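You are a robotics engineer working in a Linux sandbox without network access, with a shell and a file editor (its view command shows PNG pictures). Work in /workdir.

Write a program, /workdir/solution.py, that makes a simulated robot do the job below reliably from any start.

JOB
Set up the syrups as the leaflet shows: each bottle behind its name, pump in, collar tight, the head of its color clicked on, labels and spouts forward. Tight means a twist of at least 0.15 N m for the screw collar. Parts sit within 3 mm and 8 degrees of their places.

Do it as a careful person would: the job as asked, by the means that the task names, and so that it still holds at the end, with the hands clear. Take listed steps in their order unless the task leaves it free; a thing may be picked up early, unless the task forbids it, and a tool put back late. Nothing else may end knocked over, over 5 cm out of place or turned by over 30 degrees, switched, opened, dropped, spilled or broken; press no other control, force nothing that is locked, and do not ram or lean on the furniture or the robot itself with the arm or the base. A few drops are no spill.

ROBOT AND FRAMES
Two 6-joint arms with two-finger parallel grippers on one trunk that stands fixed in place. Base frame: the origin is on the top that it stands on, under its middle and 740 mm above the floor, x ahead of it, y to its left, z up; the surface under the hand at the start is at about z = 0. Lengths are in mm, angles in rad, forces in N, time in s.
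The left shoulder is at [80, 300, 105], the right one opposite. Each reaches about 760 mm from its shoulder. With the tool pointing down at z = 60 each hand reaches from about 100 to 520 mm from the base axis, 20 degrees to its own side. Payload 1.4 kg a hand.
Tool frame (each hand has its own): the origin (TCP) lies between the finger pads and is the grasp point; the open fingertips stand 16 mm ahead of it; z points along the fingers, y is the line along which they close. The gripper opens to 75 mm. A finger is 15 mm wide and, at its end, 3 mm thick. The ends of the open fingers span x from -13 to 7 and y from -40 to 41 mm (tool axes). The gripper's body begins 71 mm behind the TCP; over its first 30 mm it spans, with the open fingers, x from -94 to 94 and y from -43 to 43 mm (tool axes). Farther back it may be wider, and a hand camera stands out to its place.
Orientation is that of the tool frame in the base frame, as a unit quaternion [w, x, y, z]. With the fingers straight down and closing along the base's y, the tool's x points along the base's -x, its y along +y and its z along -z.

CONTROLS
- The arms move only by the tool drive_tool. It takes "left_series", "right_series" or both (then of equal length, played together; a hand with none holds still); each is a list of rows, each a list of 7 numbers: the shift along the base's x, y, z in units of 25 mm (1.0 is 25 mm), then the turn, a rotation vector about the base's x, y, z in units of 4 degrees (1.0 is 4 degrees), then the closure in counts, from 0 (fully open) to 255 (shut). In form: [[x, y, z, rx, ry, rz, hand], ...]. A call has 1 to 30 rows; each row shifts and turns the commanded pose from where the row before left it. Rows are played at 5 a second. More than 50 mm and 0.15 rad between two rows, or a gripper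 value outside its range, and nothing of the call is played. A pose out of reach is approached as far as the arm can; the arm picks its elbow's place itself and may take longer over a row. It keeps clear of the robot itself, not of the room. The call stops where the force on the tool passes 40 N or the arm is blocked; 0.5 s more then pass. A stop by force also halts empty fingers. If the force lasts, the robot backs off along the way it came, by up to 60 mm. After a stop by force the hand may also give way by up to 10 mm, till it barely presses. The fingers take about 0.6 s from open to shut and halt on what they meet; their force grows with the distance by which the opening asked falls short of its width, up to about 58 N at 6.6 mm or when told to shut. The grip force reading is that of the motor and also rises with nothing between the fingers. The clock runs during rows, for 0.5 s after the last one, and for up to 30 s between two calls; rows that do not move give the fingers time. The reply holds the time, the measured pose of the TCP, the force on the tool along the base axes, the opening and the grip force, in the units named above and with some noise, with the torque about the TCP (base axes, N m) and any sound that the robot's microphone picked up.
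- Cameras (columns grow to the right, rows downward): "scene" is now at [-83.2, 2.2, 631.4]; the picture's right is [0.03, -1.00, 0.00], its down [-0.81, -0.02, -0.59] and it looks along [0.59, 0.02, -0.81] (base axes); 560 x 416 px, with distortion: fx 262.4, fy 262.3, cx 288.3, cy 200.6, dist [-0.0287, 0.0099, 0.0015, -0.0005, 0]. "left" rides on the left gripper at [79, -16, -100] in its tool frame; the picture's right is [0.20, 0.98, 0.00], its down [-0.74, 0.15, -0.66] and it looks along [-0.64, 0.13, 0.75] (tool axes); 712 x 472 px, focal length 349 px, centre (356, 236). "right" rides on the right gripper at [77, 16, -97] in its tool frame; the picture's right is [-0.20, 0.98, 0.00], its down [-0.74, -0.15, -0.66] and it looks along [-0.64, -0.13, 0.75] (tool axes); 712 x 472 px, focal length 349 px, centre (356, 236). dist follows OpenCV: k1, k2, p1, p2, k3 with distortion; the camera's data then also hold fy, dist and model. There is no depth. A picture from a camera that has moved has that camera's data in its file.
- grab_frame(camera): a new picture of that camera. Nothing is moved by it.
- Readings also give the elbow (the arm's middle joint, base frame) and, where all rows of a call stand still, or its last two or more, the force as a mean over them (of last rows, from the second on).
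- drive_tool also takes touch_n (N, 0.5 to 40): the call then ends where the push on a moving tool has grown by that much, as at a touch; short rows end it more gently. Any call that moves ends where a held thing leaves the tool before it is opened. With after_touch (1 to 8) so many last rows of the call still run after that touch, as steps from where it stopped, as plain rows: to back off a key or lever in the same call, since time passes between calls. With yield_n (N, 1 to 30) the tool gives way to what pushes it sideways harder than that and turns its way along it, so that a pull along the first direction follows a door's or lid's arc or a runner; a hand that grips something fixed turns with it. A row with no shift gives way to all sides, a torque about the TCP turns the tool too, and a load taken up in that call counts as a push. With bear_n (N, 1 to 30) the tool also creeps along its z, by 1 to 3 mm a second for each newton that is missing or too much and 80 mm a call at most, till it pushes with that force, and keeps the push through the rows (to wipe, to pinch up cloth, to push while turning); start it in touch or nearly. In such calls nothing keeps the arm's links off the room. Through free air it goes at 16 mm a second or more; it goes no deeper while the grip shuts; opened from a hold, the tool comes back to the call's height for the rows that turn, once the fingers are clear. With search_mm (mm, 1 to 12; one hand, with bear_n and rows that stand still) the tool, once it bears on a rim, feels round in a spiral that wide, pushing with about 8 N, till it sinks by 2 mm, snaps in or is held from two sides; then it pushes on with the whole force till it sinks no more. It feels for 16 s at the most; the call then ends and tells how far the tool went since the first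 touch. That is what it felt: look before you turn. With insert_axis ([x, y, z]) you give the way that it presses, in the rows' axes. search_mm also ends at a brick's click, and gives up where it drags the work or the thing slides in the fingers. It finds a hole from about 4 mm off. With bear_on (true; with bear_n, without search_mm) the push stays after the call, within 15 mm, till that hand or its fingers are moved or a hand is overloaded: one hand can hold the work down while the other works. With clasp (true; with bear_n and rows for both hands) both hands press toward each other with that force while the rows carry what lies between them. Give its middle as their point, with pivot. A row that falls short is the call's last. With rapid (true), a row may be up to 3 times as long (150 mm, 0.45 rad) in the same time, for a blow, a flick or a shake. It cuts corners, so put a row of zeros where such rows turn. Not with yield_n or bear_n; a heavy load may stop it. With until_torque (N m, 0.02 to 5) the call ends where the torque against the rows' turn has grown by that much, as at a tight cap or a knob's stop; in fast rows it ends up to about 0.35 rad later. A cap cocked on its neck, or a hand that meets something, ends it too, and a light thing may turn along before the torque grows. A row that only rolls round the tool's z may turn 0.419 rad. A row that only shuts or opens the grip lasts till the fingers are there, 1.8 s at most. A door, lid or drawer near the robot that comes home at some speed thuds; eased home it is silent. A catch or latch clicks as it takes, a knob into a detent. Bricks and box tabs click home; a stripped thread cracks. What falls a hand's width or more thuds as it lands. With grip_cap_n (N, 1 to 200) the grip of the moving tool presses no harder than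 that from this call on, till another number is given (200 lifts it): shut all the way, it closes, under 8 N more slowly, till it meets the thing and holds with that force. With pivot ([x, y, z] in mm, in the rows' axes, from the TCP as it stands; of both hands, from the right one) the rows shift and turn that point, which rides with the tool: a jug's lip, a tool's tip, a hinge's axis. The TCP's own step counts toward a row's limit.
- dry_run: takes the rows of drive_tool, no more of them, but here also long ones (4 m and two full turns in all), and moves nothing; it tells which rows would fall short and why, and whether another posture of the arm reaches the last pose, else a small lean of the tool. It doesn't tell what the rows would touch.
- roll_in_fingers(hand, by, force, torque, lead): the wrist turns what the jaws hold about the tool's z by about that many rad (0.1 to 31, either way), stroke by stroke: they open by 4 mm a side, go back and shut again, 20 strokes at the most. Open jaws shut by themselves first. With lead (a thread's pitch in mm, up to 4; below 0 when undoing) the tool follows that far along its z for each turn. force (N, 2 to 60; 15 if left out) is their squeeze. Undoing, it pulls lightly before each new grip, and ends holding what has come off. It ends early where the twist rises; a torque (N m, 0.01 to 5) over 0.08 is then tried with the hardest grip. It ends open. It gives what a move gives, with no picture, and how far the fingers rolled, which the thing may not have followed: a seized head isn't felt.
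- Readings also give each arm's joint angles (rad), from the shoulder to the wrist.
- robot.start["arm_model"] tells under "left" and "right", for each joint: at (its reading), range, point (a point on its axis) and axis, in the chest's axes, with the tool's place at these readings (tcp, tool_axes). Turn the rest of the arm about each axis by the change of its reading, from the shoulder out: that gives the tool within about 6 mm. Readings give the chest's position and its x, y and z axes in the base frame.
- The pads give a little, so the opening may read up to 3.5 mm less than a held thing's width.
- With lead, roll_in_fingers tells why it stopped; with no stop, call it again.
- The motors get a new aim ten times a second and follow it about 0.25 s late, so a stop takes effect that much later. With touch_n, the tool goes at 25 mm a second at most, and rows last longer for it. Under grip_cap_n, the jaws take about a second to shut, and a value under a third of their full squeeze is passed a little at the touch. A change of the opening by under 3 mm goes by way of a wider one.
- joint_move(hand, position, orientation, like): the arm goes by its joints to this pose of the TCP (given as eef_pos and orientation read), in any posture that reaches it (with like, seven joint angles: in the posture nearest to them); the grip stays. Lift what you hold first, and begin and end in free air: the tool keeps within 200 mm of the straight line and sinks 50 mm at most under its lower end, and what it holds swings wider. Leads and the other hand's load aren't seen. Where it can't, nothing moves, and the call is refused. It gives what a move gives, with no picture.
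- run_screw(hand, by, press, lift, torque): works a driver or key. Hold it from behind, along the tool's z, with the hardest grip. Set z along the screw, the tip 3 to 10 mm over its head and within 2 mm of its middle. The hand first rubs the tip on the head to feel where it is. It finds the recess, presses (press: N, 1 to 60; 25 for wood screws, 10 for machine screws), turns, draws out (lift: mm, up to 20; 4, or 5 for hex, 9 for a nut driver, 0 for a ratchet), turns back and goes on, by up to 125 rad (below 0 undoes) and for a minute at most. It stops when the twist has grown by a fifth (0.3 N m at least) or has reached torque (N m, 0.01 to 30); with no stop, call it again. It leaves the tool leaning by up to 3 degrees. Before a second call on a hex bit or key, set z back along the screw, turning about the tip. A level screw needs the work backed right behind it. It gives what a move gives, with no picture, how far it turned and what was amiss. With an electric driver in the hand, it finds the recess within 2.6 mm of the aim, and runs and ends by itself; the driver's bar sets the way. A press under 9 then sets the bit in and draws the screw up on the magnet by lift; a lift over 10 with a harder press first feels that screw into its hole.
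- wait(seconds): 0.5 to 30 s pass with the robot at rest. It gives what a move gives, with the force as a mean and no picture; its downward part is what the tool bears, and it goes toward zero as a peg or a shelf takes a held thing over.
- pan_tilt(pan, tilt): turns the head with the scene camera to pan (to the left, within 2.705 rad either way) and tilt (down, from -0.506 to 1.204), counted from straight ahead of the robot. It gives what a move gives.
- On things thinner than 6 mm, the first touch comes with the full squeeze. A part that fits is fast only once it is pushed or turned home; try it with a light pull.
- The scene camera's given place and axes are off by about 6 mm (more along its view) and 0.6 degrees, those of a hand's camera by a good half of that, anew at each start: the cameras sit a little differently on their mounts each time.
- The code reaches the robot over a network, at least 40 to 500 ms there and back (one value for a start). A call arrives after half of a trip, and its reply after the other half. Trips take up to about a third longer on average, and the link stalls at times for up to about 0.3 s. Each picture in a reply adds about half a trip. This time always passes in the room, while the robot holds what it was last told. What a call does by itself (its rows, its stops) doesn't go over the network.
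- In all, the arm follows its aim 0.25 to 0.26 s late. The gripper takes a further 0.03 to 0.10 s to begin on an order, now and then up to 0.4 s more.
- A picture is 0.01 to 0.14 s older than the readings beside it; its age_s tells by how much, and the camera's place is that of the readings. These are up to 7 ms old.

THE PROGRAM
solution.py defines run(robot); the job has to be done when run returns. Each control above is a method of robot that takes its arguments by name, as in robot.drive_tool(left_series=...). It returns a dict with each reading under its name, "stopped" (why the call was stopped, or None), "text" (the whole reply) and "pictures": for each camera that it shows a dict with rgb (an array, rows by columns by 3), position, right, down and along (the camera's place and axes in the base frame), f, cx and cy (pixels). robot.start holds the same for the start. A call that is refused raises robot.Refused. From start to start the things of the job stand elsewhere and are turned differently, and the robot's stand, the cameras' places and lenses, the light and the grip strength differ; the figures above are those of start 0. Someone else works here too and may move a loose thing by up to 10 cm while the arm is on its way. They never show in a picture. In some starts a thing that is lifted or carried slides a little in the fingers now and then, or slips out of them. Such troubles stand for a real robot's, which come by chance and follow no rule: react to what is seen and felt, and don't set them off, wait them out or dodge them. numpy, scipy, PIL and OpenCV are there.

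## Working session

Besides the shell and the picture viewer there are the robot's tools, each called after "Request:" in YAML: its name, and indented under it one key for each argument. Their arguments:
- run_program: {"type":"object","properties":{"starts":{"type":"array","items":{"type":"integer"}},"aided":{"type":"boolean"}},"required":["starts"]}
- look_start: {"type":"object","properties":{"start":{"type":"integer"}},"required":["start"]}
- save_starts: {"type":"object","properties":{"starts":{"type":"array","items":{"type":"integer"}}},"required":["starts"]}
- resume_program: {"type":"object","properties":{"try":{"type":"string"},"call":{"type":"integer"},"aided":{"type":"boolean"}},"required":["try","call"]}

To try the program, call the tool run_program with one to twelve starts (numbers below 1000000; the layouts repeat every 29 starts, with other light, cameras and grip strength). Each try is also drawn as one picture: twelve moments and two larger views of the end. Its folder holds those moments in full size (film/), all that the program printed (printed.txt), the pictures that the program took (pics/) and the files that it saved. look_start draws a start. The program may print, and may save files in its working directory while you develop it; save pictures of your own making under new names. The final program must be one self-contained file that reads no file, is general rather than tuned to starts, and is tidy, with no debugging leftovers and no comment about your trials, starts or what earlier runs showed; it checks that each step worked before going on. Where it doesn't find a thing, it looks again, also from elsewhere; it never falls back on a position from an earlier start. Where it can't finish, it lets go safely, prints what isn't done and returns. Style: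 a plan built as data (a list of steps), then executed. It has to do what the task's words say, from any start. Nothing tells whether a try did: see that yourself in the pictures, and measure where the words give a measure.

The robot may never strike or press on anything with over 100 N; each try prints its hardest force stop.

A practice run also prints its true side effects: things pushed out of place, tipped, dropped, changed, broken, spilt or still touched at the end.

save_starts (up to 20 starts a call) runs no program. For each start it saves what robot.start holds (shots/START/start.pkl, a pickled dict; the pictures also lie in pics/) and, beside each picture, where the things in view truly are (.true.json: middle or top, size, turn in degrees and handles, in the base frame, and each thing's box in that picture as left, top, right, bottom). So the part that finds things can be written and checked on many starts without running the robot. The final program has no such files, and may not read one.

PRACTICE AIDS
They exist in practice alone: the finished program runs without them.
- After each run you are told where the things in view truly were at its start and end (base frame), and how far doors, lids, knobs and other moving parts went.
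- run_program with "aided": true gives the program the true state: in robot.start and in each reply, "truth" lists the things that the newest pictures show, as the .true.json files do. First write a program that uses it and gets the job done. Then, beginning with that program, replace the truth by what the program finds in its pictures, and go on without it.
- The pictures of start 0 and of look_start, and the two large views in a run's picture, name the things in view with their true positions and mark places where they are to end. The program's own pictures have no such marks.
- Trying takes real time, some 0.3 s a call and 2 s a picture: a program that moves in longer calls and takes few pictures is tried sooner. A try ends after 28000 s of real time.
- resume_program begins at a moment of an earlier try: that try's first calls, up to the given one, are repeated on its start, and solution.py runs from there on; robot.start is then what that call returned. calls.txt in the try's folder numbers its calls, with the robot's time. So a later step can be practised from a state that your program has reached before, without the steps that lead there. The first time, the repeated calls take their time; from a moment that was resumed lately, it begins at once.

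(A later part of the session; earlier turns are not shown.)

```bash
cd /workdir; cat src/10_base.py src/20_view.py src/30_shapes.py
```

```text
import itertools
import re
from copy import copy
from dataclasses import dataclass, field
from functools import partial
from types import SimpleNamespace

import cv2
import numpy as np
from scipy.spatial.distance import cdist
from scipy.spatial.transform import Rotation

DEG = np.pi / 180
UP = np.array([0.0, 0.0, 1.0])


class Failure(Exception):
    """A step could not be done as planned."""


class Missing(Failure):
    """A thing does not show where it should be."""

    def __init__(self, thing):
        super().__init__(f"the {thing} is not where it should be")
        self.thing = thing


def attempt(action, *arguments):
    """Gives the trouble that an action ended in, or None."""
    try:
        action(*arguments)
    except (Failure, ArithmeticError, AttributeError, LookupError, TypeError, ValueError, cv2.error) as trouble:
        return trouble
    return None


# ---------------------------------------------------------------- geometry

def rot_x(a):
    c, s = np.cos(a), np.sin(a)
    return np.array([[1, 0, 0], [0, c, -s], [0, s, c]])


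def rot_y(a):
    c, s = np.cos(a), np.sin(a)
    return np.array([[c, 0, s], [0, 1, 0], [-s, 0, c]])


def rot_z(a):
    c, s = np.cos(a), np.sin(a)
    return np.array([[c, -s, 0], [s, c, 0], [0, 0, 1]])


def turn_matrix(vector):
    return cv2.Rodrigues(np.asarray(vector, float))[0]


def turn_vector(matrix):
    return Rotation.from_matrix(matrix).as_rotvec()


def vec(*numbers):
    return np.array(numbers, float)


def norm(v):
    return np.sqrt(np.einsum("...i,...i", v, v))


def unit(v):
    return v / np.maximum(norm(v), 1e-9)[..., None]


def wrap(angle):
    return (angle + np.pi) % (2 * np.pi) - np.pi


def bearing(v):
    return np.arctan2(v[1], v[0])


def toward(angle):
    return vec(np.cos(angle), np.sin(angle), 0)


def ramp(x, zero, one):
    return np.clip((x - zero) / (one - zero), 0, 1)


@dataclass(frozen=True)
class Pose:
    """A rigid placement: origin p and axes R (as columns)."""
    p: np.ndarray
    R: np.ndarray = field(default_factory=lambda: np.eye(3))

    def __matmul__(self, other):
        return Pose(self.p + self.R @ other.p, self.R @ other.R)

    def __call__(self, points):
        return np.asarray(points, float) @ self.R.T + self.p

    def inverse(self):
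        return Pose(-self.R.T @ self.p, self.R.T)

    def shifted(self, by):
        return Pose(self.p + by, self.R)

    def nudged(self, x):
        """Shifted by x[:3] and turned about its own origin by x[3:], in the outer axes."""
        return Pose(self.p + x[:3], turn_matrix(x[3:6]) @ self.R)

    def swung(self, angle, about):
        """Turned about the upright line through a point."""
        return Pose(about + rot_z(angle) @ (self.p - about), rot_z(angle) @ self.R)

    def gap_to(self, other):
        return np.concatenate([other.p - self.p, turn_vector(other.R @ self.R.T)])

    @property
    def yaw(self):
        return bearing(self.R[:, 0])

    @property
    def lean(self):
        return np.arccos(np.clip(self.R[2, 2], -1, 1))


def standing(x, y, z=0.0, yaw=0.0):
    return Pose(vec(x, y, z), rot_z(yaw))


def tool_pose(point, heading, tilt):
    """The fingers lean by tilt from straight down toward heading and close on a level line."""
    return Pose(np.asarray(point, float), rot_z(heading) @ rot_y(np.pi - tilt))


def backed(tool, distance):
    return tool.shifted(-distance * tool.R[:, 2])


# -------------------------------------------------------------- kinematics

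UPPER_ARM, FOREARM, FOREARM_RISE, WRIST = 264.0, 245.0, 60.0, 74.0
SHOULDER_REACH = 20.0
TCP_FROM_WRIST = vec(44.0, 0, 166.3)
JOINT_LOW = vec(-2.58, -1.536, 0.035, -1.536, -1.43, -2.059)
JOINT_HIGH = vec(2.58, 2.059, 3.054, 1.536, 1.43, 2.059)    # the fifth stops short of the wrist's singularity
LINK_MASSES = (1.47, 0.98, 0.47, 0.4, 0.7)
SAG_PER_NM = vec(0, 0.03, 0.09, 0.22, 0.45, 0.2) * DEG
STIFFNESS = vec(270, 270, 270, 20, 20, 12) * 1e3    # N mm a radian
JOINT_PLAY = vec(0, 0, 0, 0.05, 0.1, 0) * DEG


def chain(base, q):
    """The tool's pose, a point on each joint's axis, and these axes."""
    a = rot_z(q[0])
    b = a @ rot_y(q[1])
    c = b @ rot_y(q[2])
    d = c @ rot_y(q[3])
    e = d @ rot_x(q[4]) @ rot_z(q[5])
    shoulder = base + SHOULDER_REACH * a[:, 0]
    elbow = shoulder + UPPER_ARM * b[:, 2]
    wrist = elbow + FOREARM * c[:, 2] - FOREARM_RISE * c[:, 0]
    hand = wrist + WRIST * d[:, 2]
    points = np.array([base, shoulder, elbow, wrist, hand, hand])
    axes = np.array([UP, a[:, 1], a[:, 1], a[:, 1], d[:, 0], e[:, 2]])
    return Pose(hand + e @ TCP_FROM_WRIST, e), points, axes


def solve_joints(base, pose):
    """The joint angles, elbow up, that give a tool pose; None beyond the arm's length."""
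    hand = pose.p - pose.R @ TCP_FROM_WRIST - base
    swing = bearing(hand)
    m = rot_z(-swing) @ pose.R
    pitch = (np.arctan2(m[0, 2], m[2, 2]) + 0.5) % (2 * np.pi) - 0.5
    out = np.hypot(hand[0], hand[1]) - SHOULDER_REACH - WRIST * np.sin(pitch)
    high = hand[2] - WRIST * np.cos(pitch)
    fore = np.hypot(FOREARM, FOREARM_RISE)
    cosine = (out ** 2 + high ** 2 - UPPER_ARM ** 2 - fore ** 2) / (2 * UPPER_ARM * fore)
    if abs(cosine) > 0.999:
        return None
    bend = np.arccos(cosine)
    shoulder = np.arctan2(out, high) - np.arctan2(fore * np.sin(bend), UPPER_ARM + fore * cosine)
    elbow = bend + np.arctan2(FOREARM_RISE, FOREARM)
    return vec(swing, shoulder, elbow, pitch - shoulder - elbow,
               -np.arcsin(np.clip(m[1, 2], -1, 1)), np.arctan2(m[1, 0], m[1, 1]))


def sag(base, q, load):
    """How far each joint gives under the arm's weight and a load (kg) in the fingers."""
    tool, points, axes = chain(base, q)
    centres = np.vstack([(points[1:4] + points[2:5]) / 2, points[4],
                         points[4] + tool.R @ vec(15, 0, 75), tool.p])
    weights = 9.81e-3 * vec(*LINK_MASSES, load)
    borne = np.triu(np.ones((6, 6)), -1) * weights
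    lever = borne @ centres - borne.sum(1)[:, None] * points
    torque = lever[:, 0] * axes[:, 1] - lever[:, 1] * axes[:, 0]
    return SAG_PER_NM * torque + JOINT_PLAY * np.tanh(torque / 0.1)


def joint_room(q):
    """The angle left to the nearest end of a joint's range, the stretched elbow counted as one."""
    if q is None:
        return -1.0
    return min((q - JOINT_LOW).min(), (JOINT_HIGH - q).min(), 0.5 * (q[2] - 0.36))


# ---------------------------------------------------------------- pictures

HUES = {"lemon": 85, "raspberry": -8, "mint": 143, "lavender": -68}
LEAST_COLOUR = {"lemon": (0.55, 1.0), "raspberry": (0.5, 0.85),
                "mint": (0.42, 0.7), "lavender": (0.3, 0.55)}

# A finger's corners: x and z in the tool frame, y outward from its inner face.
FINGER_PIECES = (
    [(6, 0, 16), (-7, 0, 16), (6, 3, 16), (-13, 0, 7), (6, 0, -9), (-27, 0, -9), (6, 7, -9)],
    [(6, 0, -9), (-27, 1, -9), (6, 7, -9), (-75, 3, -62), (6, 3, -62), (6, 24, -50), (6, 25, -66)],
)
PALM_CORNERS = [(x, y, z) for x in (6, -88) for y in (-52, 52) for z in (-62, -90)]


class View:
    """A picture with the camera's pose, and what the camera's own hand hides in it."""

    def __init__(self, picture, camera, tool=None, opening=0.0):
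        self.rgb = picture["rgb"]
        self.focal = vec(picture["f"], picture.get("fy", picture["f"]))
        self.centre = vec(picture["cx"], picture["cy"]) - 0.5
        self.radial = np.asarray(picture.get("dist", (0, 0)), float)[:2]
        self.camera, self.tool, self.opening = camera, tool, opening
        self.arms = np.zeros((0, 4))    # spheres of the arms that may stand in the way
        self._maps = {}

    def _stretch(self, xy):
        if not self.radial.any():
            return 1.0
        r2 = np.minimum(norm(xy)[..., None] ** 2, 4.0)
        return 1 + self.radial[0] * r2 + self.radial[1] * r2 ** 2

    def project(self, points, camera=None):
        camera = camera or self.camera
        local = (points - camera.p) @ camera.R
        xy = local[..., :2] / np.maximum(local[..., 2:], 1e-2)
        return xy * self._stretch(xy) * self.focal + self.centre

    def rays(self, pixels):
        seen = xy = (np.asarray(pixels, float) - self.centre) / self.focal
        for _ in range(4):
            xy = seen / self._stretch(xy)
        return unit(np.concatenate([xy, np.ones_like(xy[..., :1])], -1) @ self.camera.R.T)

    def silhouette(self, pieces):
        """A mask of convex pieces, each given by its corners in the base frame."""
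        mask = np.zeros(self.rgb.shape[:2], np.uint8)
        for corners in pieces:
            if ((corners - self.camera.p) @ self.camera.R[:, 2]).min() > 5:
                pixels = np.clip(self.project(corners), -5000, 5000).round().astype(np.int32)
                cv2.fillConvexPoly(mask, cv2.convexHull(pixels), 1)
        return mask

    def map(self, name):
        """A picture made from this one, packed into whole numbers: 255 times its values."""
        if name not in self._maps:
            for each, values in self._make_maps(name):
                self._maps[each] = (255 * values + 0.5).astype(np.uint16 if each == "smooth" else np.uint8)
        return self._maps[name]

    def _make_maps(self, name):
        if name == "open":
            pieces = [(np.array(piece) + (0, self.opening / 2, 0)) * (1, side, 1)
                      for piece in FINGER_PIECES for side in (1, -1)] + [PALM_CORNERS]
            hand = self.silhouette([self.tool(piece) for piece in pieces if self.tool])
            yield name, 1 - cv2.dilate(hand, np.ones((5, 5), np.uint8))
            return
        smooth = cv2.GaussianBlur(self.rgb.astype(np.float32), (0, 0), 0.7)
        yield "smooth", smooth
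        red, green, blue = cv2.split(smooth)
        value = np.maximum(np.maximum(red, green), blue)
        yield "dark", ramp(value / np.percentile(value[::4, ::4], 90), 0.55, 0.3)
        warm, fresh = np.log((red + 4) / (green + 4)) - 0.19, np.log((green + 4) / (blue + 4)) - 0.22
        strength, hue = np.hypot(warm, fresh), np.arctan2(fresh, warm)
        for flavour in HUES:
            off = abs(hue - HUES[flavour] * DEG)
            yield flavour, ramp(strength, *LEAST_COLOUR[flavour]) * ramp(off, 32 * DEG, 20 * DEG)

    def sample(self, name, pixels):
        if name == "colour":
            return np.max([self.sample(flavour, pixels) for flavour in HUES], 0)
        pixels = np.asarray(pixels, np.float32)
        flat = np.clip(pixels.reshape(-1, 2), -10, 5000)
        grid = np.resize(flat, (len(flat) // 1000 + 1, 1000, 2))
        values = cv2.remap(self.map(name), grid, None, cv2.INTER_LINEAR)
        values = values.reshape((-1,) + values.shape[2:])[:len(flat)]
        return values.reshape(pixels.shape[:-1] + values.shape[1:]) * np.float32(1 / 255)

    def shows(self, pixels):
        """Which pixels lie inside the picture and are not hidden by the hand."""
        (rows, columns, _), (x, y) = self.rgb.shape, np.moveaxis(pixels, -1, 0)
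        inside = (x > 2) & (x < columns - 3) & (y > 2) & (y < rows - 3)
        return inside & (self.sample("open", pixels) > 0.5)


# ------------------------------------------------------------ edge fitting

@dataclass
class Edge:
    """Points along an expected edge, with its direction and the way out of the surface.

    look names the map in which the inner side stands out, or is "any" or "ridge".
    With " on syrup" after it, the outer side may have much the same colour."""
    points: np.ndarray
    along: np.ndarray
    outward: np.ndarray
    look: str


def line_edge(start, end, outward, look, count=8):
    start, span, ones = vec(*start), np.subtract(end, start), np.ones((count, 1))
    steps = np.arange(0.5, count)[:, None] / count
    return Edge(start + steps * span, ones * span / norm(span), ones * outward, look)


def arc_edge(radius, z, first, last, look, outward=None, count=14):
    """An arc about the z axis; the way out is away from the axis unless it is given."""
    angles = first + np.arange(0.5, count) / count * (last - first)
    radial = np.array([np.cos(angles), np.sin(angles), 0 * angles]).T
    out = radial if outward is None else np.ones((count, 1)) * outward
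    return Edge(radius * radial + z * UP, radial[:, [1, 0, 2]] * (-1, 1, 1), out, look)


def facing(eye, radius):
    """The range of angles over which a cylinder about the z axis faces the eye."""
    half = np.arccos(min(radius / max(np.hypot(eye[0], eye[1]), 1e-6), 0.99))
    return bearing(eye) - half, bearing(eye) + half


def side_edges(eye, radius, low, high, look, count=8, top_radius=None):
    return [line_edge(radius * toward(a) + low * UP, (top_radius or radius) * toward(a) + high * UP,
                      toward(a), look, count) for a in facing(eye, radius)]


def end_edge(eye, radius, z, sign, look, count=14):
    """The outline of a cylinder's top (sign 1) or bottom (sign -1)."""
    first, last = facing(eye, radius)
    if (eye[2] - z) * sign > 0:
        first, last = last, first + 2 * np.pi
    return arc_edge(radius, z, first, last, look, sign * UP, count)


def placed(edges, pose):
    return [Edge(pose(e.points), e.along @ pose.R.T, e.outward @ pose.R.T, e.look) for e in edges]


def joined_shape(things, frame):
    """One rigid shape of several things, in a given frame."""
    parts = [(thing.shape, frame.inverse() @ thing.pose) for thing in things]
    return lambda eye: [e for shape, pose in parts for e in placed(shape(pose.inverse()(eye)), pose)]


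def shape_pixels(view, shape, pose, camera=None):
    eye = pose.inverse()((camera or view.camera).p)
    return view.project(pose(np.vstack([e.points for e in shape(eye)])), camera)


def drawn_edges(view, shape, pose):
    """A shape's edge points, their pixels, the way out across the edge in the picture, their looks."""
    edges = shape(pose.inverse()(view.camera.p))
    points, along, outward = (np.vstack([getattr(e, k) for e in edges])
                              for k in ("points", "along", "outward"))
    pixels, ahead, outside = view.project(pose([points, points + 0.1 * along, points + 0.1 * unit(outward)]))
    across = unit(ahead - pixels)[:, ::-1] * (1, -1)
    across *= np.where((across * (outside - pixels)).sum(1) < 0, -1, 1)[:, None]
    return pose(points), pixels, across, np.concatenate([[e.look] * len(e.points) for e in edges])


def match_edges(view, shape, pose, reach, hidden=None):
    """Search across each expected edge point for the picture's edge.

    Gives the pixels found, the directions searched, how clear each find is (0 to 1),
    and which points were in sight."""
    points, pixels, across, looks = drawn_edges(view, shape, pose)
    offsets = np.arange(-reach - 3, reach + 3.1, 0.5)
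    track = pixels[:, None] + offsets[:, None] * across[:, None]
    colour = view.sample("smooth", track)
    shown = view.shows(track)

    def ahead(values, steps):
        return np.roll(values, -steps, 1)

    change = norm(ahead(colour, 1) - ahead(colour, -1))
    gate = np.ones_like(change)
    for look in set(looks) - {"any"}:
        rows = looks == look
        if look == "ridge":
            grey = colour[rows].mean(2)
            change[rows] = np.maximum(2 * grey - ahead(grey, 4) - ahead(grey, -4), 0)
            gate[rows] = ramp(grey - np.maximum(ahead(grey, 5), ahead(grey, -5)), 0, 4)
        else:
            like = view.sample(look.split()[0], track[rows])
            gate[rows] = ahead(like, -5) * (1 - (0.5 if "syrup" in look else 0.85) * ahead(like, 5))
    clear = gate * change / np.sqrt(colour.mean(2) + 20) * ahead(shown, 3) * ahead(shown, -3)
    peak = (change >= ahead(change, 1)) & (change > ahead(change, -1)) & (abs(offsets) <= reach)
    score = np.sqrt(clear) * peak * np.exp(-0.7 * (offsets / reach) ** 2)
    rows, best = np.arange(len(points)), np.clip(score.argmax(1), 1, len(offsets) - 2)
    before, at, after = (change[rows, best + k] for k in (-1, 0, 1))
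    fine = np.clip(0.25 * (after - before) / np.maximum(2 * at - before - after, 1e-6), -0.3, 0.3)
    in_sight = shown[:, len(offsets) // 2]
    if hidden is not None:
        in_sight = in_sight & ~hidden(view, points)
    weight = ramp(clear[rows, best], 0.15, 0.7) * peak[rows, best] * in_sight
    return pixels + (offsets[best] + fine)[:, None] * across, across, weight, in_sight


@dataclass
class Fit:
    pose: Pose
    support: float      # the share of the edge points in sight that met an edge
    worth: float        # their number, each weighed by how clearly and closely it did


def fit_shape(shape, guess, spread, views, reaches=(12, 8, 5, 3, 2), hidden=None, frame=None):
    """Move a shape from its guessed pose until its edges lie on those in the views.

    spread: how far the guess may be off along the frame's axes (mm) and about them (degrees).
    Blur may swell or shrink an outline, so that is fitted as well."""
    spread = vec(*spread) * vec(1, 1, 1, DEG, DEG, DEG)
    free = np.eye(6)[spread > 0] * spread
    frame = frame or Pose(guess.p)
    inner = frame.inverse() @ guess

    def pose(x):
        return frame @ Pose(np.zeros(3)).nudged(x[:-1] @ free) @ inner

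    def misses(x):
        pixels = np.vstack([shape_pixels(v, shape, pose(x)) for v in views])
        return ((pixels - found) * across).sum(1) + 0.6 * x[-1]

    x = np.zeros(len(free) + 1)
    for reach in reaches:
        found, across, weight, in_sight = (np.concatenate(part) for part in zip(
            *[match_edges(v, shape, pose(x), reach, hidden) for v in views]))
        miss = misses(x)
        slope = np.array([(misses(x + 1e-3 * e) - miss) / 1e-3 for e in np.eye(len(x))]).T
        for scale in np.geomspace(reach, max(0.15 * reach, 0.6), 5):
            w = weight / (1 + (miss / scale) ** 2) ** 2
            step = -np.linalg.solve(slope.T * w @ slope + np.eye(len(x)), slope.T @ (w * miss) + x)
            x, miss = x + step, miss + slope @ step
    met = int(((abs(miss) < 1.5) & (weight > 0.1)).sum())
    return Fit(pose(x), met / max(in_sight.sum(), 1), (weight / (1 + miss ** 2)).sum())


def edge_evidence(view, shape, pose, slack, hidden, shifts=np.zeros((1, 3))):
    """For each shift of a shape: how many of its points have an edge within slack mm,
    and how many are in sight, as shares of all its points."""
    points, _, across, looks = drawn_edges(view, shape, pose)
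    keep = np.flatnonzero(looks != "ridge")
    keep = keep[::len(keep) // 24] if len(shifts) > 1 else keep
    points, looks = points[keep], looks[keep]
    width = np.maximum(slack * view.focal[0] / norm(points - view.camera.p), 2.0)
    step = (across[keep] * width[:, None])[:, None]
    pixels = view.project(points[:, None] + shifts)
    seen = view.shows(pixels - step) & view.shows(pixels + step)
    if seen.any():
        seen &= ~(hidden(view, points.mean(0) + shifts) if len(shifts) > 1 else hidden(view, points)[:, None])
    evidence = np.zeros(seen.shape)
    for look in set(looks[seen.any(1)]):
        at, out = pixels[looks == look], step[looks == look]
        if look == "any":
            along = out[..., ::-1] * (1, -1)
            inner, outer, before, after = view.sample("smooth", [at - out, at + out, at - along, at + along])
            contrast = (norm(outer - inner) - 1.5 * norm(after - before)) / np.sqrt(inner.mean(2) + 20)
            evidence[looks == look] = ramp(contrast, 0.3, 1.5)
        else:
            inner, outer = view.sample(look.split()[0], [at - out, at + out])
            evidence[looks == look] = np.maximum(inner - outer * (0.2 if "syrup" in look else 1), 0)
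    return (evidence * seen).mean(0), seen.mean(0)


# ------------------------------------------------------------------ shapes
# Each thing's frame has its origin in the middle of its foot, z up, and x toward its back.

FLAVOURS = tuple(HUES)
CUP_SPACING, CUP_RADIUS, CUP_RIM, CUP_FLOOR = 80.0, 29.7, 44.0, 16.0
BOARD_FRONT, BOARD_BACK, BOARD_HALF, BOARD_TOP = -54.5, 38.0, 165.0, 14.0
TAG_FOOT, TAG_TOP, TAG_HALF = (-53.9, 16.4), (-35.1, 34.8), 36.0
BOTTLE_RADIUS, BOTTLE_HEIGHT, NECK_RADIUS = 26.0, 155.0, 14.0
SLEEVE, LABEL_HALF = (33.0, 97.0), 77.5 * DEG
PUMP_FLANGE, PUMP_BOSS, PUMP_LENGTH = 126.0, 148.0, 170.0
STAND_TOP, STAND_HALF, SHELF_HALF, TRAY_HALF, PUMP_SPACING = 135.0, 110.3, 22.0, 39.0, 50.0
LEAFLET_HALF, LEAFLET_DEPTH, LEAFLET_HEIGHT = 210.0, 150.0, 264.0
COLLAR_RADIUS, COLLAR_HEIGHT = 17.8, 20.0
HEAD_RADIUS, SKIRT_RADIUS, HEAD_HEIGHT, SPOUT_LENGTH = 13.0, 10.6, 24.0, 41.0
PUMP_SEAT = BOTTLE_HEIGHT - PUMP_FLANGE     # the heights of the parts' feet over the bottle's
COLLAR_LOOSE, COLLAR_TIGHT, HEAD_SEAT = 148.0, 142.0, 187.0


def finger_shape(opening):
    outline = (((-17.6, 0.1, 2), (-48.1, 2.1, -32), (-1, 0, 1), 20),
               ((6.2, 7.7, -12), (6.2, 21.9, -46), (0, 1, 0), 16),
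               ((6.0, 3.45, 12), (6.0, 6.25, -4), (0, 1, 0), 12),
               ((6.0, 0.8, 15.8), (6.0, 2.0, 15.8), (0, 0, 1), 3))
    half = vec(0, opening / 2, 0)
    edges = [line_edge((start + half) * side, (end + half) * side, out * side, "dark", count)
             for start, end, out, count in outline for side in (vec(1, 1, 1), vec(1, -1, 1))]
    return lambda eye: edges


def cup_offset(slot):
    return vec(0, (1.5 - slot) * CUP_SPACING, 0)


def rack_shape(names):
    """names: the flavour on each tag, from left to right."""
    (foot_x, foot_z), (top_x, top_z) = TAG_FOOT, TAG_TOP

    def shape(eye):
        edges = [line_edge((BOARD_FRONT, -160, 0), (BOARD_FRONT, 160, 0), (-1, 0, -1), "dark", 16)]
        for slot, name in enumerate(names):
            cup = [arc_edge(CUP_RADIUS, CUP_RIM, 0, 2 * np.pi, "ridge", count=20),
                   line_edge((foot_x, -32, foot_z), (foot_x, 32, foot_z), (-1, 0, -1), name),
                   line_edge((top_x, -32, top_z), (top_x, 32, top_z), (1, 0, 1), name),
                   line_edge((BOARD_BACK, -40, BOARD_TOP), (BOARD_BACK, 40, BOARD_TOP),
                             (1, 0, 1), "dark", 5)]
            cup += [line_edge((foot_x, s * TAG_HALF, foot_z), (top_x, s * TAG_HALF, top_z),
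                              (0, s, 0), name, 5) for s in (1, -1)]
            edges += placed(cup, Pose(cup_offset(slot)))
        return edges
    return shape


def sleeve_shape(name):
    def shape(eye):
        front, (low, high) = facing(eye, BOTTLE_RADIUS), SLEEVE
        sides = ((low + 1, low + 8, name, 4), (low + 10, high - 14, "any", 8), (high - 12, high - 1, name, 5))
        return [edge for side in sides for edge in side_edges(eye, BOTTLE_RADIUS, *side)] + [
            arc_edge(BOTTLE_RADIUS, low, *front, name + " on syrup", -UP),
            arc_edge(BOTTLE_RADIUS, high, *front, name + " on syrup", UP)]
    return shape


def bottle_shape(name):
    sleeve = sleeve_shape(name)
    return lambda eye: (sleeve(eye) + side_edges(eye, 24.1, 99, 108, "any", 3)
                        + [end_edge(eye, 23.8, 110, 1, "any", 10)] + side_edges(eye, 13.4, 135, 153, "any", 4))


def collar_shape(eye):
    return side_edges(eye, COLLAR_RADIUS, 2, 18, "dark", 6) + [
        end_edge(eye, 17.0, COLLAR_HEIGHT, 1, "dark", 18), end_edge(eye, 17.2, 0, -1, "dark", 18)]


def head_body_shape(name):
    def shape(eye):
        return side_edges(eye, SKIRT_RADIUS, 1, 12, name, 6) + [
            end_edge(eye, SKIRT_RADIUS, 0, -1, name), end_edge(eye, HEAD_RADIUS, 23.2, 1, name)]
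    return shape


def spout_shape(name):
    def tube(eye, root, tip, count):
        side = unit(np.cross(tip - root, eye - root))
        return [line_edge(root + 3 * out, tip + 3 * out, out, name, count) for out in (side, -side)]

    return lambda eye: (tube(eye, vec(-17, 0, 18.6), vec(-33, 0, 18.1), 7)
                        + tube(eye, vec(-36.1, 0, 15), vec(-38.2, 0, 10.5), 4))


def head_shape(name):
    body, spout = head_body_shape(name), spout_shape(name)
    return lambda eye: body(eye) + spout(eye)


def pump_shape(eye):
    parts = ((2.9, 3, 75, 14, None), (2.9, 77, 90, 4, 8.6), (8.6, 91, 122, 7, None),
             (6.85, 131, 146, 5, None), (3.9, 152, 168, 6, None))
    return [edge for radius, low, high, count, top_radius in parts
            for edge in side_edges(eye, radius, low, high, "any", count, top_radius)] + [
        end_edge(eye, 13.2, PUMP_FLANGE + 0.4, -1, "any"), end_edge(eye, 2.9, PUMP_LENGTH, 1, "any", 3)]


def stand_shape(eye):
    near = 1 if eye[0] > 0 else -1
    tray, shelf = near * TRAY_HALF, near * SHELF_HALF
    edges = [line_edge((x, -104, z), (x, 104, z), (x, 0, up), "any", 12) for x, z, up in (
        (tray, 0, -40), (-tray, 5, 40), (shelf, STAND_TOP - 4.3, -20), (-shelf, STAND_TOP, 20))]
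    for side in (1, -1):
        outer, inner, out = side * STAND_HALF, side * (STAND_HALF - 5.3), (0, side, 0)
        far = outer if eye[1] * side > STAND_HALF else inner
        edges += [line_edge((shelf, outer, STAND_TOP), (-shelf, outer, STAND_TOP), out, "any", 4),
                  line_edge((shelf, outer, 8), (shelf, outer, 128), out, "any"),
                  line_edge((shelf, inner, 8), (shelf, inner, 128), out, "any"),
                  line_edge((-shelf, far, 8), (-shelf, far, 105), out, "any")]
    return edges


def leaflet_shape(eye):
    half, depth, height = LEAFLET_HALF, LEAFLET_DEPTH, LEAFLET_HEIGHT
    return [line_edge((0, -half, 3), (0, half, 3), (-1, 0, -1), "any", 16),
            line_edge((depth, -half, height), (depth, half, height), UP, "any", 16)] + [
        line_edge((0, y, 3), (depth, y, height), (0, y, 0), "any", 14) for y in (half, -half)]
```

```bash
cd /workdir; cat src/45_space.py src/50_arm.py
```

```text
# ------------------------------------------------------------------ solids

@dataclass(frozen=True)
class Block:
    """A prism about its middle: half its sizes, and the radius of its upright edges."""
    pose: Pose
    half: np.ndarray
    rounding: float = 0.0

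    def placed(self, pose):
        return Block(pose @ self.pose, self.half, self.rounding)


def box(x, y, z):
    low, high = np.array([x, y, z], float).T
    return Block(Pose((low + high) / 2), (high - low) / 2)


def drum(radius, low, high, x=0.0, y=0.0):
    return Block(Pose(vec(x, y, (low + high) / 2)), vec(radius, radius, (high - low) / 2), radius)


def outline_spheres(blocks):
    """Small spheres (x, y, z, radius) spread over the blocks' sides."""
    ring = np.array([toward(a) for a in np.arange(6) * np.pi / 3])
    points = np.vstack([block.pose(ring * block.half + z * UP) for block in blocks
                        for z in np.linspace(-1, 1, int(block.half[2] / 11) + 2) * block.half[2]])
    return np.column_stack([points, np.full(len(points), 2.0)])


class Solids:
    """Blocks, packed for many questions at once."""

    def __init__(self, blocks):
        self.middles = np.array([b.pose.p for b in blocks], np.float32)
        self.axes = np.array([b.pose.R.T for b in blocks], np.float32)
        self.halves = np.array([b.half for b in blocks], np.float32).T[..., None]
        self.roundings = np.array([b.rounding for b in blocks], np.float32)[:, None]

    def _local(self, points):
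        """The points in each block's frame, by axis, block and point."""
        return np.moveaxis(self.axes @ (np.asarray(points, np.float32).T - self.middles[..., None]), 1, 0)

    def distance(self, points):
        """From each point to the nearest solid; below zero inside."""
        x, y, z = abs(self._local(points)) - self.halves

        def outside(a, b):
            return np.sqrt(np.maximum(a, 0) ** 2 + np.maximum(b, 0) ** 2) + np.minimum(np.maximum(a, b), 0)

        return outside(outside(x + self.roundings, y + self.roundings) - self.roundings, z).min(0)

    def hide(self, view, points):
        """Which points lie in a block or behind a block or an arm, as a view shows them."""
        eye = view.camera.p
        start = self._local(eye[None])
        ray = self._local(points) - start
        ray[abs(ray) < 1e-4] = 1e-4
        middle, half = -start / ray, self.halves / abs(ray)
        enter, leave = np.maximum((middle - half).max(0), 0), np.minimum((middle + half).min(0), 1)
        closest = np.clip(-(start[:2] * ray[:2]).sum(0) / (ray[:2] ** 2).sum(0), enter, leave)
        in_drum = ((start[:2] + closest * ray[:2]) ** 2).sum(0) < self.roundings ** 2
        hidden = ((enter < leave) & (in_drum | (self.roundings == 0))).any(0)
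        ray, centres = points - eye, view.arms[:, :3] - eye
        along, lengths = centres @ ray.T, norm(ray) ** 2
        closest = np.clip(along / lengths, 0, 1)
        apart = norm(centres)[:, None] ** 2 - 2 * closest * along + closest ** 2 * lengths
        return hidden | (apart < (view.arms[:, 3:] + 2) ** 2).any(0)


def sphere_distance(points, spheres):
    return (cdist(points, spheres[:, :3]) - spheres[:, 3]).min(1)


# Spheres (x, y, z, radius) in the tool frame; a finger's y counts from its inner face.
FINGER_SPHERES = np.array([
    (3, 1.5, 13, 3), (-4, 1.5, 13, 3), (2, 2, 4, 4), (-9, 2, 4, 4),
    (1, 3, -6, 5), (-9, 3, -6, 5), (-19, 2, -6, 5), (-1, 5, -18, 7), (-14, 4, -18, 7), (-28, 3, -18, 7),
    (-3, 9, -33, 10), (-20, 7, -33, 10), (-38, 5, -33, 10),
    (-6, 13, -52, 14), (-30, 12, -52, 14), (-55, 10, -52, 14), (-74, 10, -63, 13)])
PALM_SPHERES = np.array([(x, y, -74, 16) for x in (-7, -31, -55, -79) for y in (-35, -12, 12, 35)]
                        + [(-44, 0, z, 35) for z in (-105, -135, -170)]
                        + [(0, 0, -122, 15), (28, 0, -119, 15), (56, 0, -114, 19)], float)
FINGERTIPS = 8          # the first spheres of a body, which may come close to the table
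UPPER_ARM_SPHERES = 5   # its last ones


def body_spheres(model, q, opening):
    """The true pose of the tool, and spheres that hold the whole arm."""
    tool, (_, shoulder, elbow, wrist, hand, _), axes = chain(np.zeros(3), q + model.errors[:6])
    finger = FINGER_SPHERES + (0, opening / 2, 0, 0)
    on_tool = np.vstack([np.stack([finger, finger * (1, -1, 1, 1)], 1).reshape(-1, 4), PALM_SPHERES,
                         np.r_[model.mount()((0, 0, -12)), 22]])
    rise = elbow + FOREARM_RISE * unit(np.cross(wrist - elbow, axes[2]))
    links = ([(hand - 52 * axes[4], 40), (wrist, 46), ((wrist + hand) / 2 - 38 * axes[4], 42)]
             + [(wrist + t * (rise - wrist), 38 + 8 * t) for t in (0.2, 0.4, 0.6, 0.8, 0.95)] + [(elbow, 62)]
             + [(shoulder + t * (elbow - shoulder), 42) for t in (0, 0.2, 0.4, 0.6, 0.8)])
    foot = model.foot()
    centres = foot(np.vstack([tool(on_tool[:, :3]), [centre for centre, _ in links]]))
    return foot @ tool, np.column_stack([centres, np.r_[on_tool[:, 3], [r for _, r in links]]])


HAND_SPHERES = 2 * len(FINGER_SPHERES) + len(PALM_SPHERES) + 1
JOINT_TRAVEL = vec(420, 420, 380, 240, 190, 110)    # about how far a joint moves the hand, mm a radian
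FLIGHT_MARGIN = 20.0
# How far the robot's own control keeps the other arm from each sphere of a body.
# Anything may come close to the camera and the upper arm.
ARM_BERTHS = np.r_[np.zeros(HAND_SPHERES - 7), 10, 20, 25, [np.nan] * 4, [25] * 3, [33] * 5, 40, [np.nan] * 5]


def arm_gaps(body, others):
    """The clearance of each sphere of an arm from the other one; either may be given in several postures."""
    berths = np.nan_to_num(np.maximum(np.resize(ARM_BERTHS, (len(body), 1)), np.resize(ARM_BERTHS, len(others))))
    return (cdist(body[:, :3], others[:, :3]) - others[:, 3] - berths).min(1) - body[:, 3]


def joint_distance(q, other):
    return norm((q - other) * JOINT_TRAVEL)


def leaned_to_reach(model, pose, room=4 * DEG):
    """The pose with its fingers leaned away from the shoulder just enough to be in reach."""
    axis = unit(np.cross(pose.p - model.base, UP))
    for lean in np.arange(0, 75, 4) * DEG:
        leaned = pose.nudged(np.r_[0, 0, 0, lean * axis])
        if joint_room(model.motors_for(leaned)) > room:
            return leaned
    return None


class Space:
    """The room that an arm has among solids and the other arm's spheres.

    load: the blocks that it holds, in its tool frame."""

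    def __init__(self, model, solids, others, opening, load=(), most_lean=np.pi):
        self.model, self.solids, self.others, self.opening = model, solids, others, opening
        self.load = outline_spheres(load) if load else np.zeros((0, 4))
        self.load_up = load[0].pose.R[:, 2] if load else UP
        self.most_lean = most_lean
        # The farther a part lies from the fingers, the less well its place is known.
        self.berths = np.repeat([0, 3, 8, 6, 0], [2 * len(FINGER_SPHERES), len(PALM_SPHERES), 1, 11, len(self.load)])

    def gaps(self, q):
        """The clearance of each sphere of the arm and its load, and then from each snag."""
        tool, body = body_spheres(self.model, q, self.opening)
        load, upper_arm = np.c_[tool(self.load[:, :3]), self.load[:, 3]], body[-UPPER_ARM_SPHERES:]
        moving = np.r_[:len(body) - UPPER_ARM_SPHERES, -2, -1]
        spheres, carried = np.vstack([body[moving], load]), np.r_[-len(load):HAND_SPHERES]
        gaps = self.solids.distance(spheres[:, :3]) - self.berths
        gaps[FINGERTIPS:] = np.minimum(gaps, spheres[:, 2])[FINGERTIPS:]
        gaps[carried] = np.minimum(gaps[carried], sphere_distance(spheres[carried, :3], upper_arm))
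        apart = np.r_[arm_gaps(body, self.others)[moving], sphere_distance(load[:, :3], self.others)]
        upset = (tool.R @ self.load_up)[2] < np.cos(self.most_lean) - 1e-6
        return np.r_[np.minimum(gaps - spheres[:, 3], apart), joint_distance(q, self.model.snags) / 5] - 1e3 * upset

    def strain(self, poses, least_gap=0.0, least_room=3.5 * DEG):
        """A cost that grows as poses near a solid, a joint's end or a snag; infinite where they meet one."""
        room, gaps, snags = np.pi, 1e3, 1e3
        for pose in poses:
            q = self.model.motors_for(pose)
            room = min(room, joint_room(q))
            if room < least_room:
                return np.inf
            gaps, snags = np.minimum(gaps, self.gaps(q)), np.minimum(snags, joint_distance(q, self.model.snags))
            if gaps.min() < least_gap:
                return np.inf
        return np.sqrt(np.exp(-gaps / 4).sum()) + 2 * np.exp(-room / (5 * DEG)) + 4 * np.exp(-snags / 90).sum()

    def _waypoint(self, start, goal, near, random):
        """A posture to try for a route: round a given one, or above and behind the straight way."""
        size, local = random.choice([0.3, 0.6, 1.2]), random.random() < 0.5
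        if local and self.most_lean == np.pi:
            q = near + size * random.normal(0, 110, 6) / JOINT_TRAVEL
            return q if joint_room(q) > 3 * DEG else None
        share = np.clip(random.uniform(-0.3, 1.3), 0, 1)
        pose = self.model.tool(near if local else start + share * (goal - start))
        back = unit((self.model.base - pose.p) * (1, 1, 0)) * random.uniform(-20, 150)
        shift = back + np.r_[random.normal(0, 45, 2), random.uniform(-30, 190)]
        pose = leaned_to_reach(self.model, pose.nudged(size * np.r_[shift, 0, 0, random.normal(0, 0.4)]), 3 * DEG)
        return None if pose is None else self.model.motors_for(pose)

    def route(self, start, goal, effort):
        """Closely spaced joint angles from start to goal that keep clear of everything; or None.

        A tree of free paths grows from each end until the two meet, effort times at the most."""
        ends = [(q, self.gaps(q) - 1.5) for q in (start, goal)]

        def advance(a, b):
            """The points of a straight way up to the first hindrance, and whether there was none."""
            points, done, slack, length = [], 0.0, 0.0, joint_distance(a, b)
            while done < length:
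                done = min(done + 14 + 0.6 * slack, length)
                q = a + (b - a) * done / length
                needed = np.min([gaps + 0.006 * margin * joint_distance(q, end) for end, gaps in ends], 0)
                slack = (self.gaps(q) - np.minimum(needed, margin)).min()
                if slack < 0:
                    return points, False
                points.append(q)
            return points, True

        def grow(tree, target):
            path = tree[joint_distance(np.array([path[-1] for path in tree]), target).argmin()]
            points, arrived = advance(path[-1], target)
            tree += [path + points[:count] for count in range(len(points), 0, -2)]
            return path + points, arrived

        random, trees = np.random.default_rng(0), ([[start]], [[goal]])
        for count in range(effort):
            margin, side = np.interp(count, (150, 600), (FLIGHT_MARGIN, 9)), count % 2
            near = trees[side][random.integers(len(trees[side]))][-1]
            target = self._waypoint(start, goal, near, random) if count else start
            if target is not None:
                mine = grow(trees[side], target)[0]
                theirs, met = grow(trees[1 - side], mine[-1])
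                if met:
                    break
        else:
            return None
        path = (mine + theirs[::-1])[::1 - 2 * side]
        for _ in range(40 * bool(count)):
            first, last = np.sort(random.integers(len(path), size=2))
            points, arrived = advance(path[first], path[last])
            if arrived:
                path[first + 1:last + 1] = points
        return np.vstack([np.linspace(a, b, int(joint_distance(a, b) / 14) + 2)[1:] for a, b in zip(path, path[1:])])


# ------------------------------------------------------------------ motion

FULL_OPENING = 75.0
ROW_UNITS = vec(25, 25, 25, 4 * DEG, 4 * DEG, 4 * DEG)
ROW_TURN = 0.125
BLOCKED_LAG = 12.0
STICTION = vec(0.08, 0.05, 0.08, 0.4, 0.4, 0.4) * DEG   # how far a moving joint trails its order


def paced(path, step):
    """Rows along a path of close poses, at most step mm apart, that start and stop gently."""
    gaps = np.array([a.gap_to(b) for a, b in zip(path, path[1:])])
    turn = ROW_TURN * np.minimum(np.divide(step, 12), 1)
    marks = np.cumsum(np.r_[0, np.maximum(norm(gaps[:, :3]) / step, norm(gaps[:, 3:]) / turn) + 1e-6])
    count = int(np.ceil(marks[-1] + min(2.0, 2 * marks[-1])))
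    speeds = np.minimum(np.minimum(np.arange(1, count + 1), np.arange(count, 0, -1)), 3)
    places = np.interp(np.cumsum(speeds) / speeds.sum() * marks[-1], marks, np.arange(len(path)))
    whole = np.minimum(places.astype(int), len(gaps) - 1)
    return [path[k].nudged(gaps[k] * (t - k)) for k, t in zip(whole, places)]


class Link:
    """The robot with its latest readings."""

    def __init__(self, robot):
        self.robot, self.reading = robot, robot.start
        self.snaps = 0

    def call(self, control, **arguments):
        try:
            reply = getattr(self.robot, control)(**arguments)
        except self.robot.Refused as refusal:
            raise Failure(f"{control} was refused: {refusal}") from refusal
        if "clock" in reply:
            self.reading = reply
        self.snaps += bool(re.search(r"heard:.*(snap|click)", reply["text"]))
        return reply


class Arm:
    """Moves one hand by its true pose, as the arm's model gives it."""

    def __init__(self, link, hand):
        self.link, self.hand = link, hand
        self.side = 1 if hand == "left" else -1
        self.model = ArmModel(link.reading, hand)
        self.closure = 0
        self.take_reading_as_order()

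    def take_reading_as_order(self):
        self.order, self.aimed, self.drag = read_pose(self.link.reading, self.hand), self.q, np.zeros(6)

    def trim_order(self):
        """The rows are relative, so their sum drifts; in free air the reading tells where it has got to."""
        gap = chain(self.model.base, self.aimed)[0].gap_to(read_pose(self.link.reading, self.hand))
        self.order = self.order.nudged(0.25 * gap)
        if norm(gap[:3]) > 8 or norm(gap[3:]) > 3 * DEG:
            self.take_reading_as_order()

    def snagged(self, why):
        """Note the posture as one to keep away from. Gives the failure to raise."""
        self.model.snags = np.vstack([self.model.snags, self.q])
        return Failure(f"the {self.hand} arm was stopped: {why}")

    def read(self, name):
        return np.array(self.link.reading[f"{self.hand}_{name}"])

    @property
    def opening(self):
        return float(self.read("gripper_width"))

    @property
    def q(self):
        return solve_joints(self.model.base, read_pose(self.link.reading, self.hand))

    @property
    def pose(self):
        return self.model.tool(self.q)

    @property
    def aim(self):
        return self.model.tool(self.aimed)

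    def spheres(self, pose=None, opening=None):
        q = self.q if pose is None else self.model.motors_for(pose)
        if q is None:
            raise Failure(f"a pose is out of the {self.hand} arm's reach")
        return body_spheres(self.model, q, opening or self.opening)[1]

    def give(self):
        """The shift and turn of the aim that make the blocked hand press down by one newton more."""
        tool, points, axes = chain(self.model.base, self.q)
        slopes = np.hstack([np.cross(axes, tool.p - points), axes])
        return -(slopes[:, 2] / STIFFNESS) @ slopes

    def _rows(self, q):
        self.drag = np.clip(self.drag + (q - self.aimed) / (0.15 * DEG), -1, 1)
        before, self.aimed = self.order, q
        self.order = chain(self.model.base, q + self.drag * STICTION)[0]
        gap = before.gap_to(self.order)
        count = int(max(norm(gap[:3]) / 48, norm(gap[3:]) / 0.145)) + 1
        return [(gap / count / ROW_UNITS).tolist() + [self.closure]] * count

    def _send(self, angles, options):
        """Drive through joint angles. Gives those left over where a row fell short, which ends a call."""
        rows = [(k, row) for k, q in enumerate(angles) for row in self._rows(q)]
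        for first in range(0, len(rows), 30):
            series = {self.hand + "_series": [row for _, row in rows[first:first + 30]]}
            reply = self.link.call("drive_tool", **series, **options)
            if reply["stopped"]:
                slipped = "left the tool" in reply["stopped"]
                raise Failure("the grip was lost") if slipped else self.snagged(reply["stopped"])
            short = re.search(r"out of reach\D*(\d+)", reply["text"])
            if short:
                return angles[rows[first + int(short[1]) - 1][0]:]
        return []

    def play(self, poses, **options):
        """Send poses as rows, once more from one that falls short. A stop ends the motion."""
        angles = [self.model.motors_for(pose) for pose in poses]
        if min(map(joint_room, angles)) < min(0, joint_room(self.aimed) - 0.005):
            raise Failure(f"a pose is out of the {self.hand} arm's reach")
        for _ in range(2):
            try:
                angles = self._send(angles, options)
            finally:
                if angles:
                    self.take_reading_as_order()
        if angles:
            raise self.snagged("it cannot reach a pose")

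    def follow(self, path, step=30, rest=1):
        rows = paced([self.aim] + path, step)
        self.play(rows + rows[-1:] * rest)

    def line(self, goal, step=15, rest=1):
        self.follow([goal], step, rest)

    def shift(self, by, step=15, rest=1):
        self.line(self.aim.shifted(by), step, rest)

    def settle(self, goal, tolerance=0.7, point=np.zeros(3), step=15, tries=7, height_tolerance=2.0):
        """Steer by the readings until a point of the tool frame is where the goal puts it."""
        for attempt in range(tries):
            gap = self.pose.gap_to(goal)
            miss = goal(point) - self.pose(point)
            straight = norm(gap[3:]) < 1.2 * DEG
            if norm(miss[:2]) < tolerance and abs(miss[2]) < height_tolerance and straight:
                break
            if norm(self.aim.p - self.pose.p) > BLOCKED_LAG + 20 * self.model.load:
                raise self.snagged("something holds the hand back")
            if attempt and straight:
                gap = np.r_[miss * (1, 1, abs(miss[2]) > height_tolerance / 2), 0, 0, 0]
            self.line(self.aim.nudged(gap * (0.65 if norm(miss) < 4 else 1)), step)

    def set_opening(self, width):
        """Takes effect with the next rows. Gives whether that is a change."""
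        before, self.closure = self.closure, int(np.clip(255 * (1 - width / FULL_OPENING), 0, 255))
        return self.closure != before

    def open(self, width=FULL_OPENING):
        if self.set_opening(width):
            self.play([self.aim] * 2)

    def shut(self, force):
        self.set_opening(0)
        self.play([self.aim] * 3, grip_cap_n=force)
        return self.opening

    def look(self):
        picture = self.link.call("grab_frame", camera=self.hand)["pictures"][self.hand]
        return self.model.view(picture, self.opening)
```

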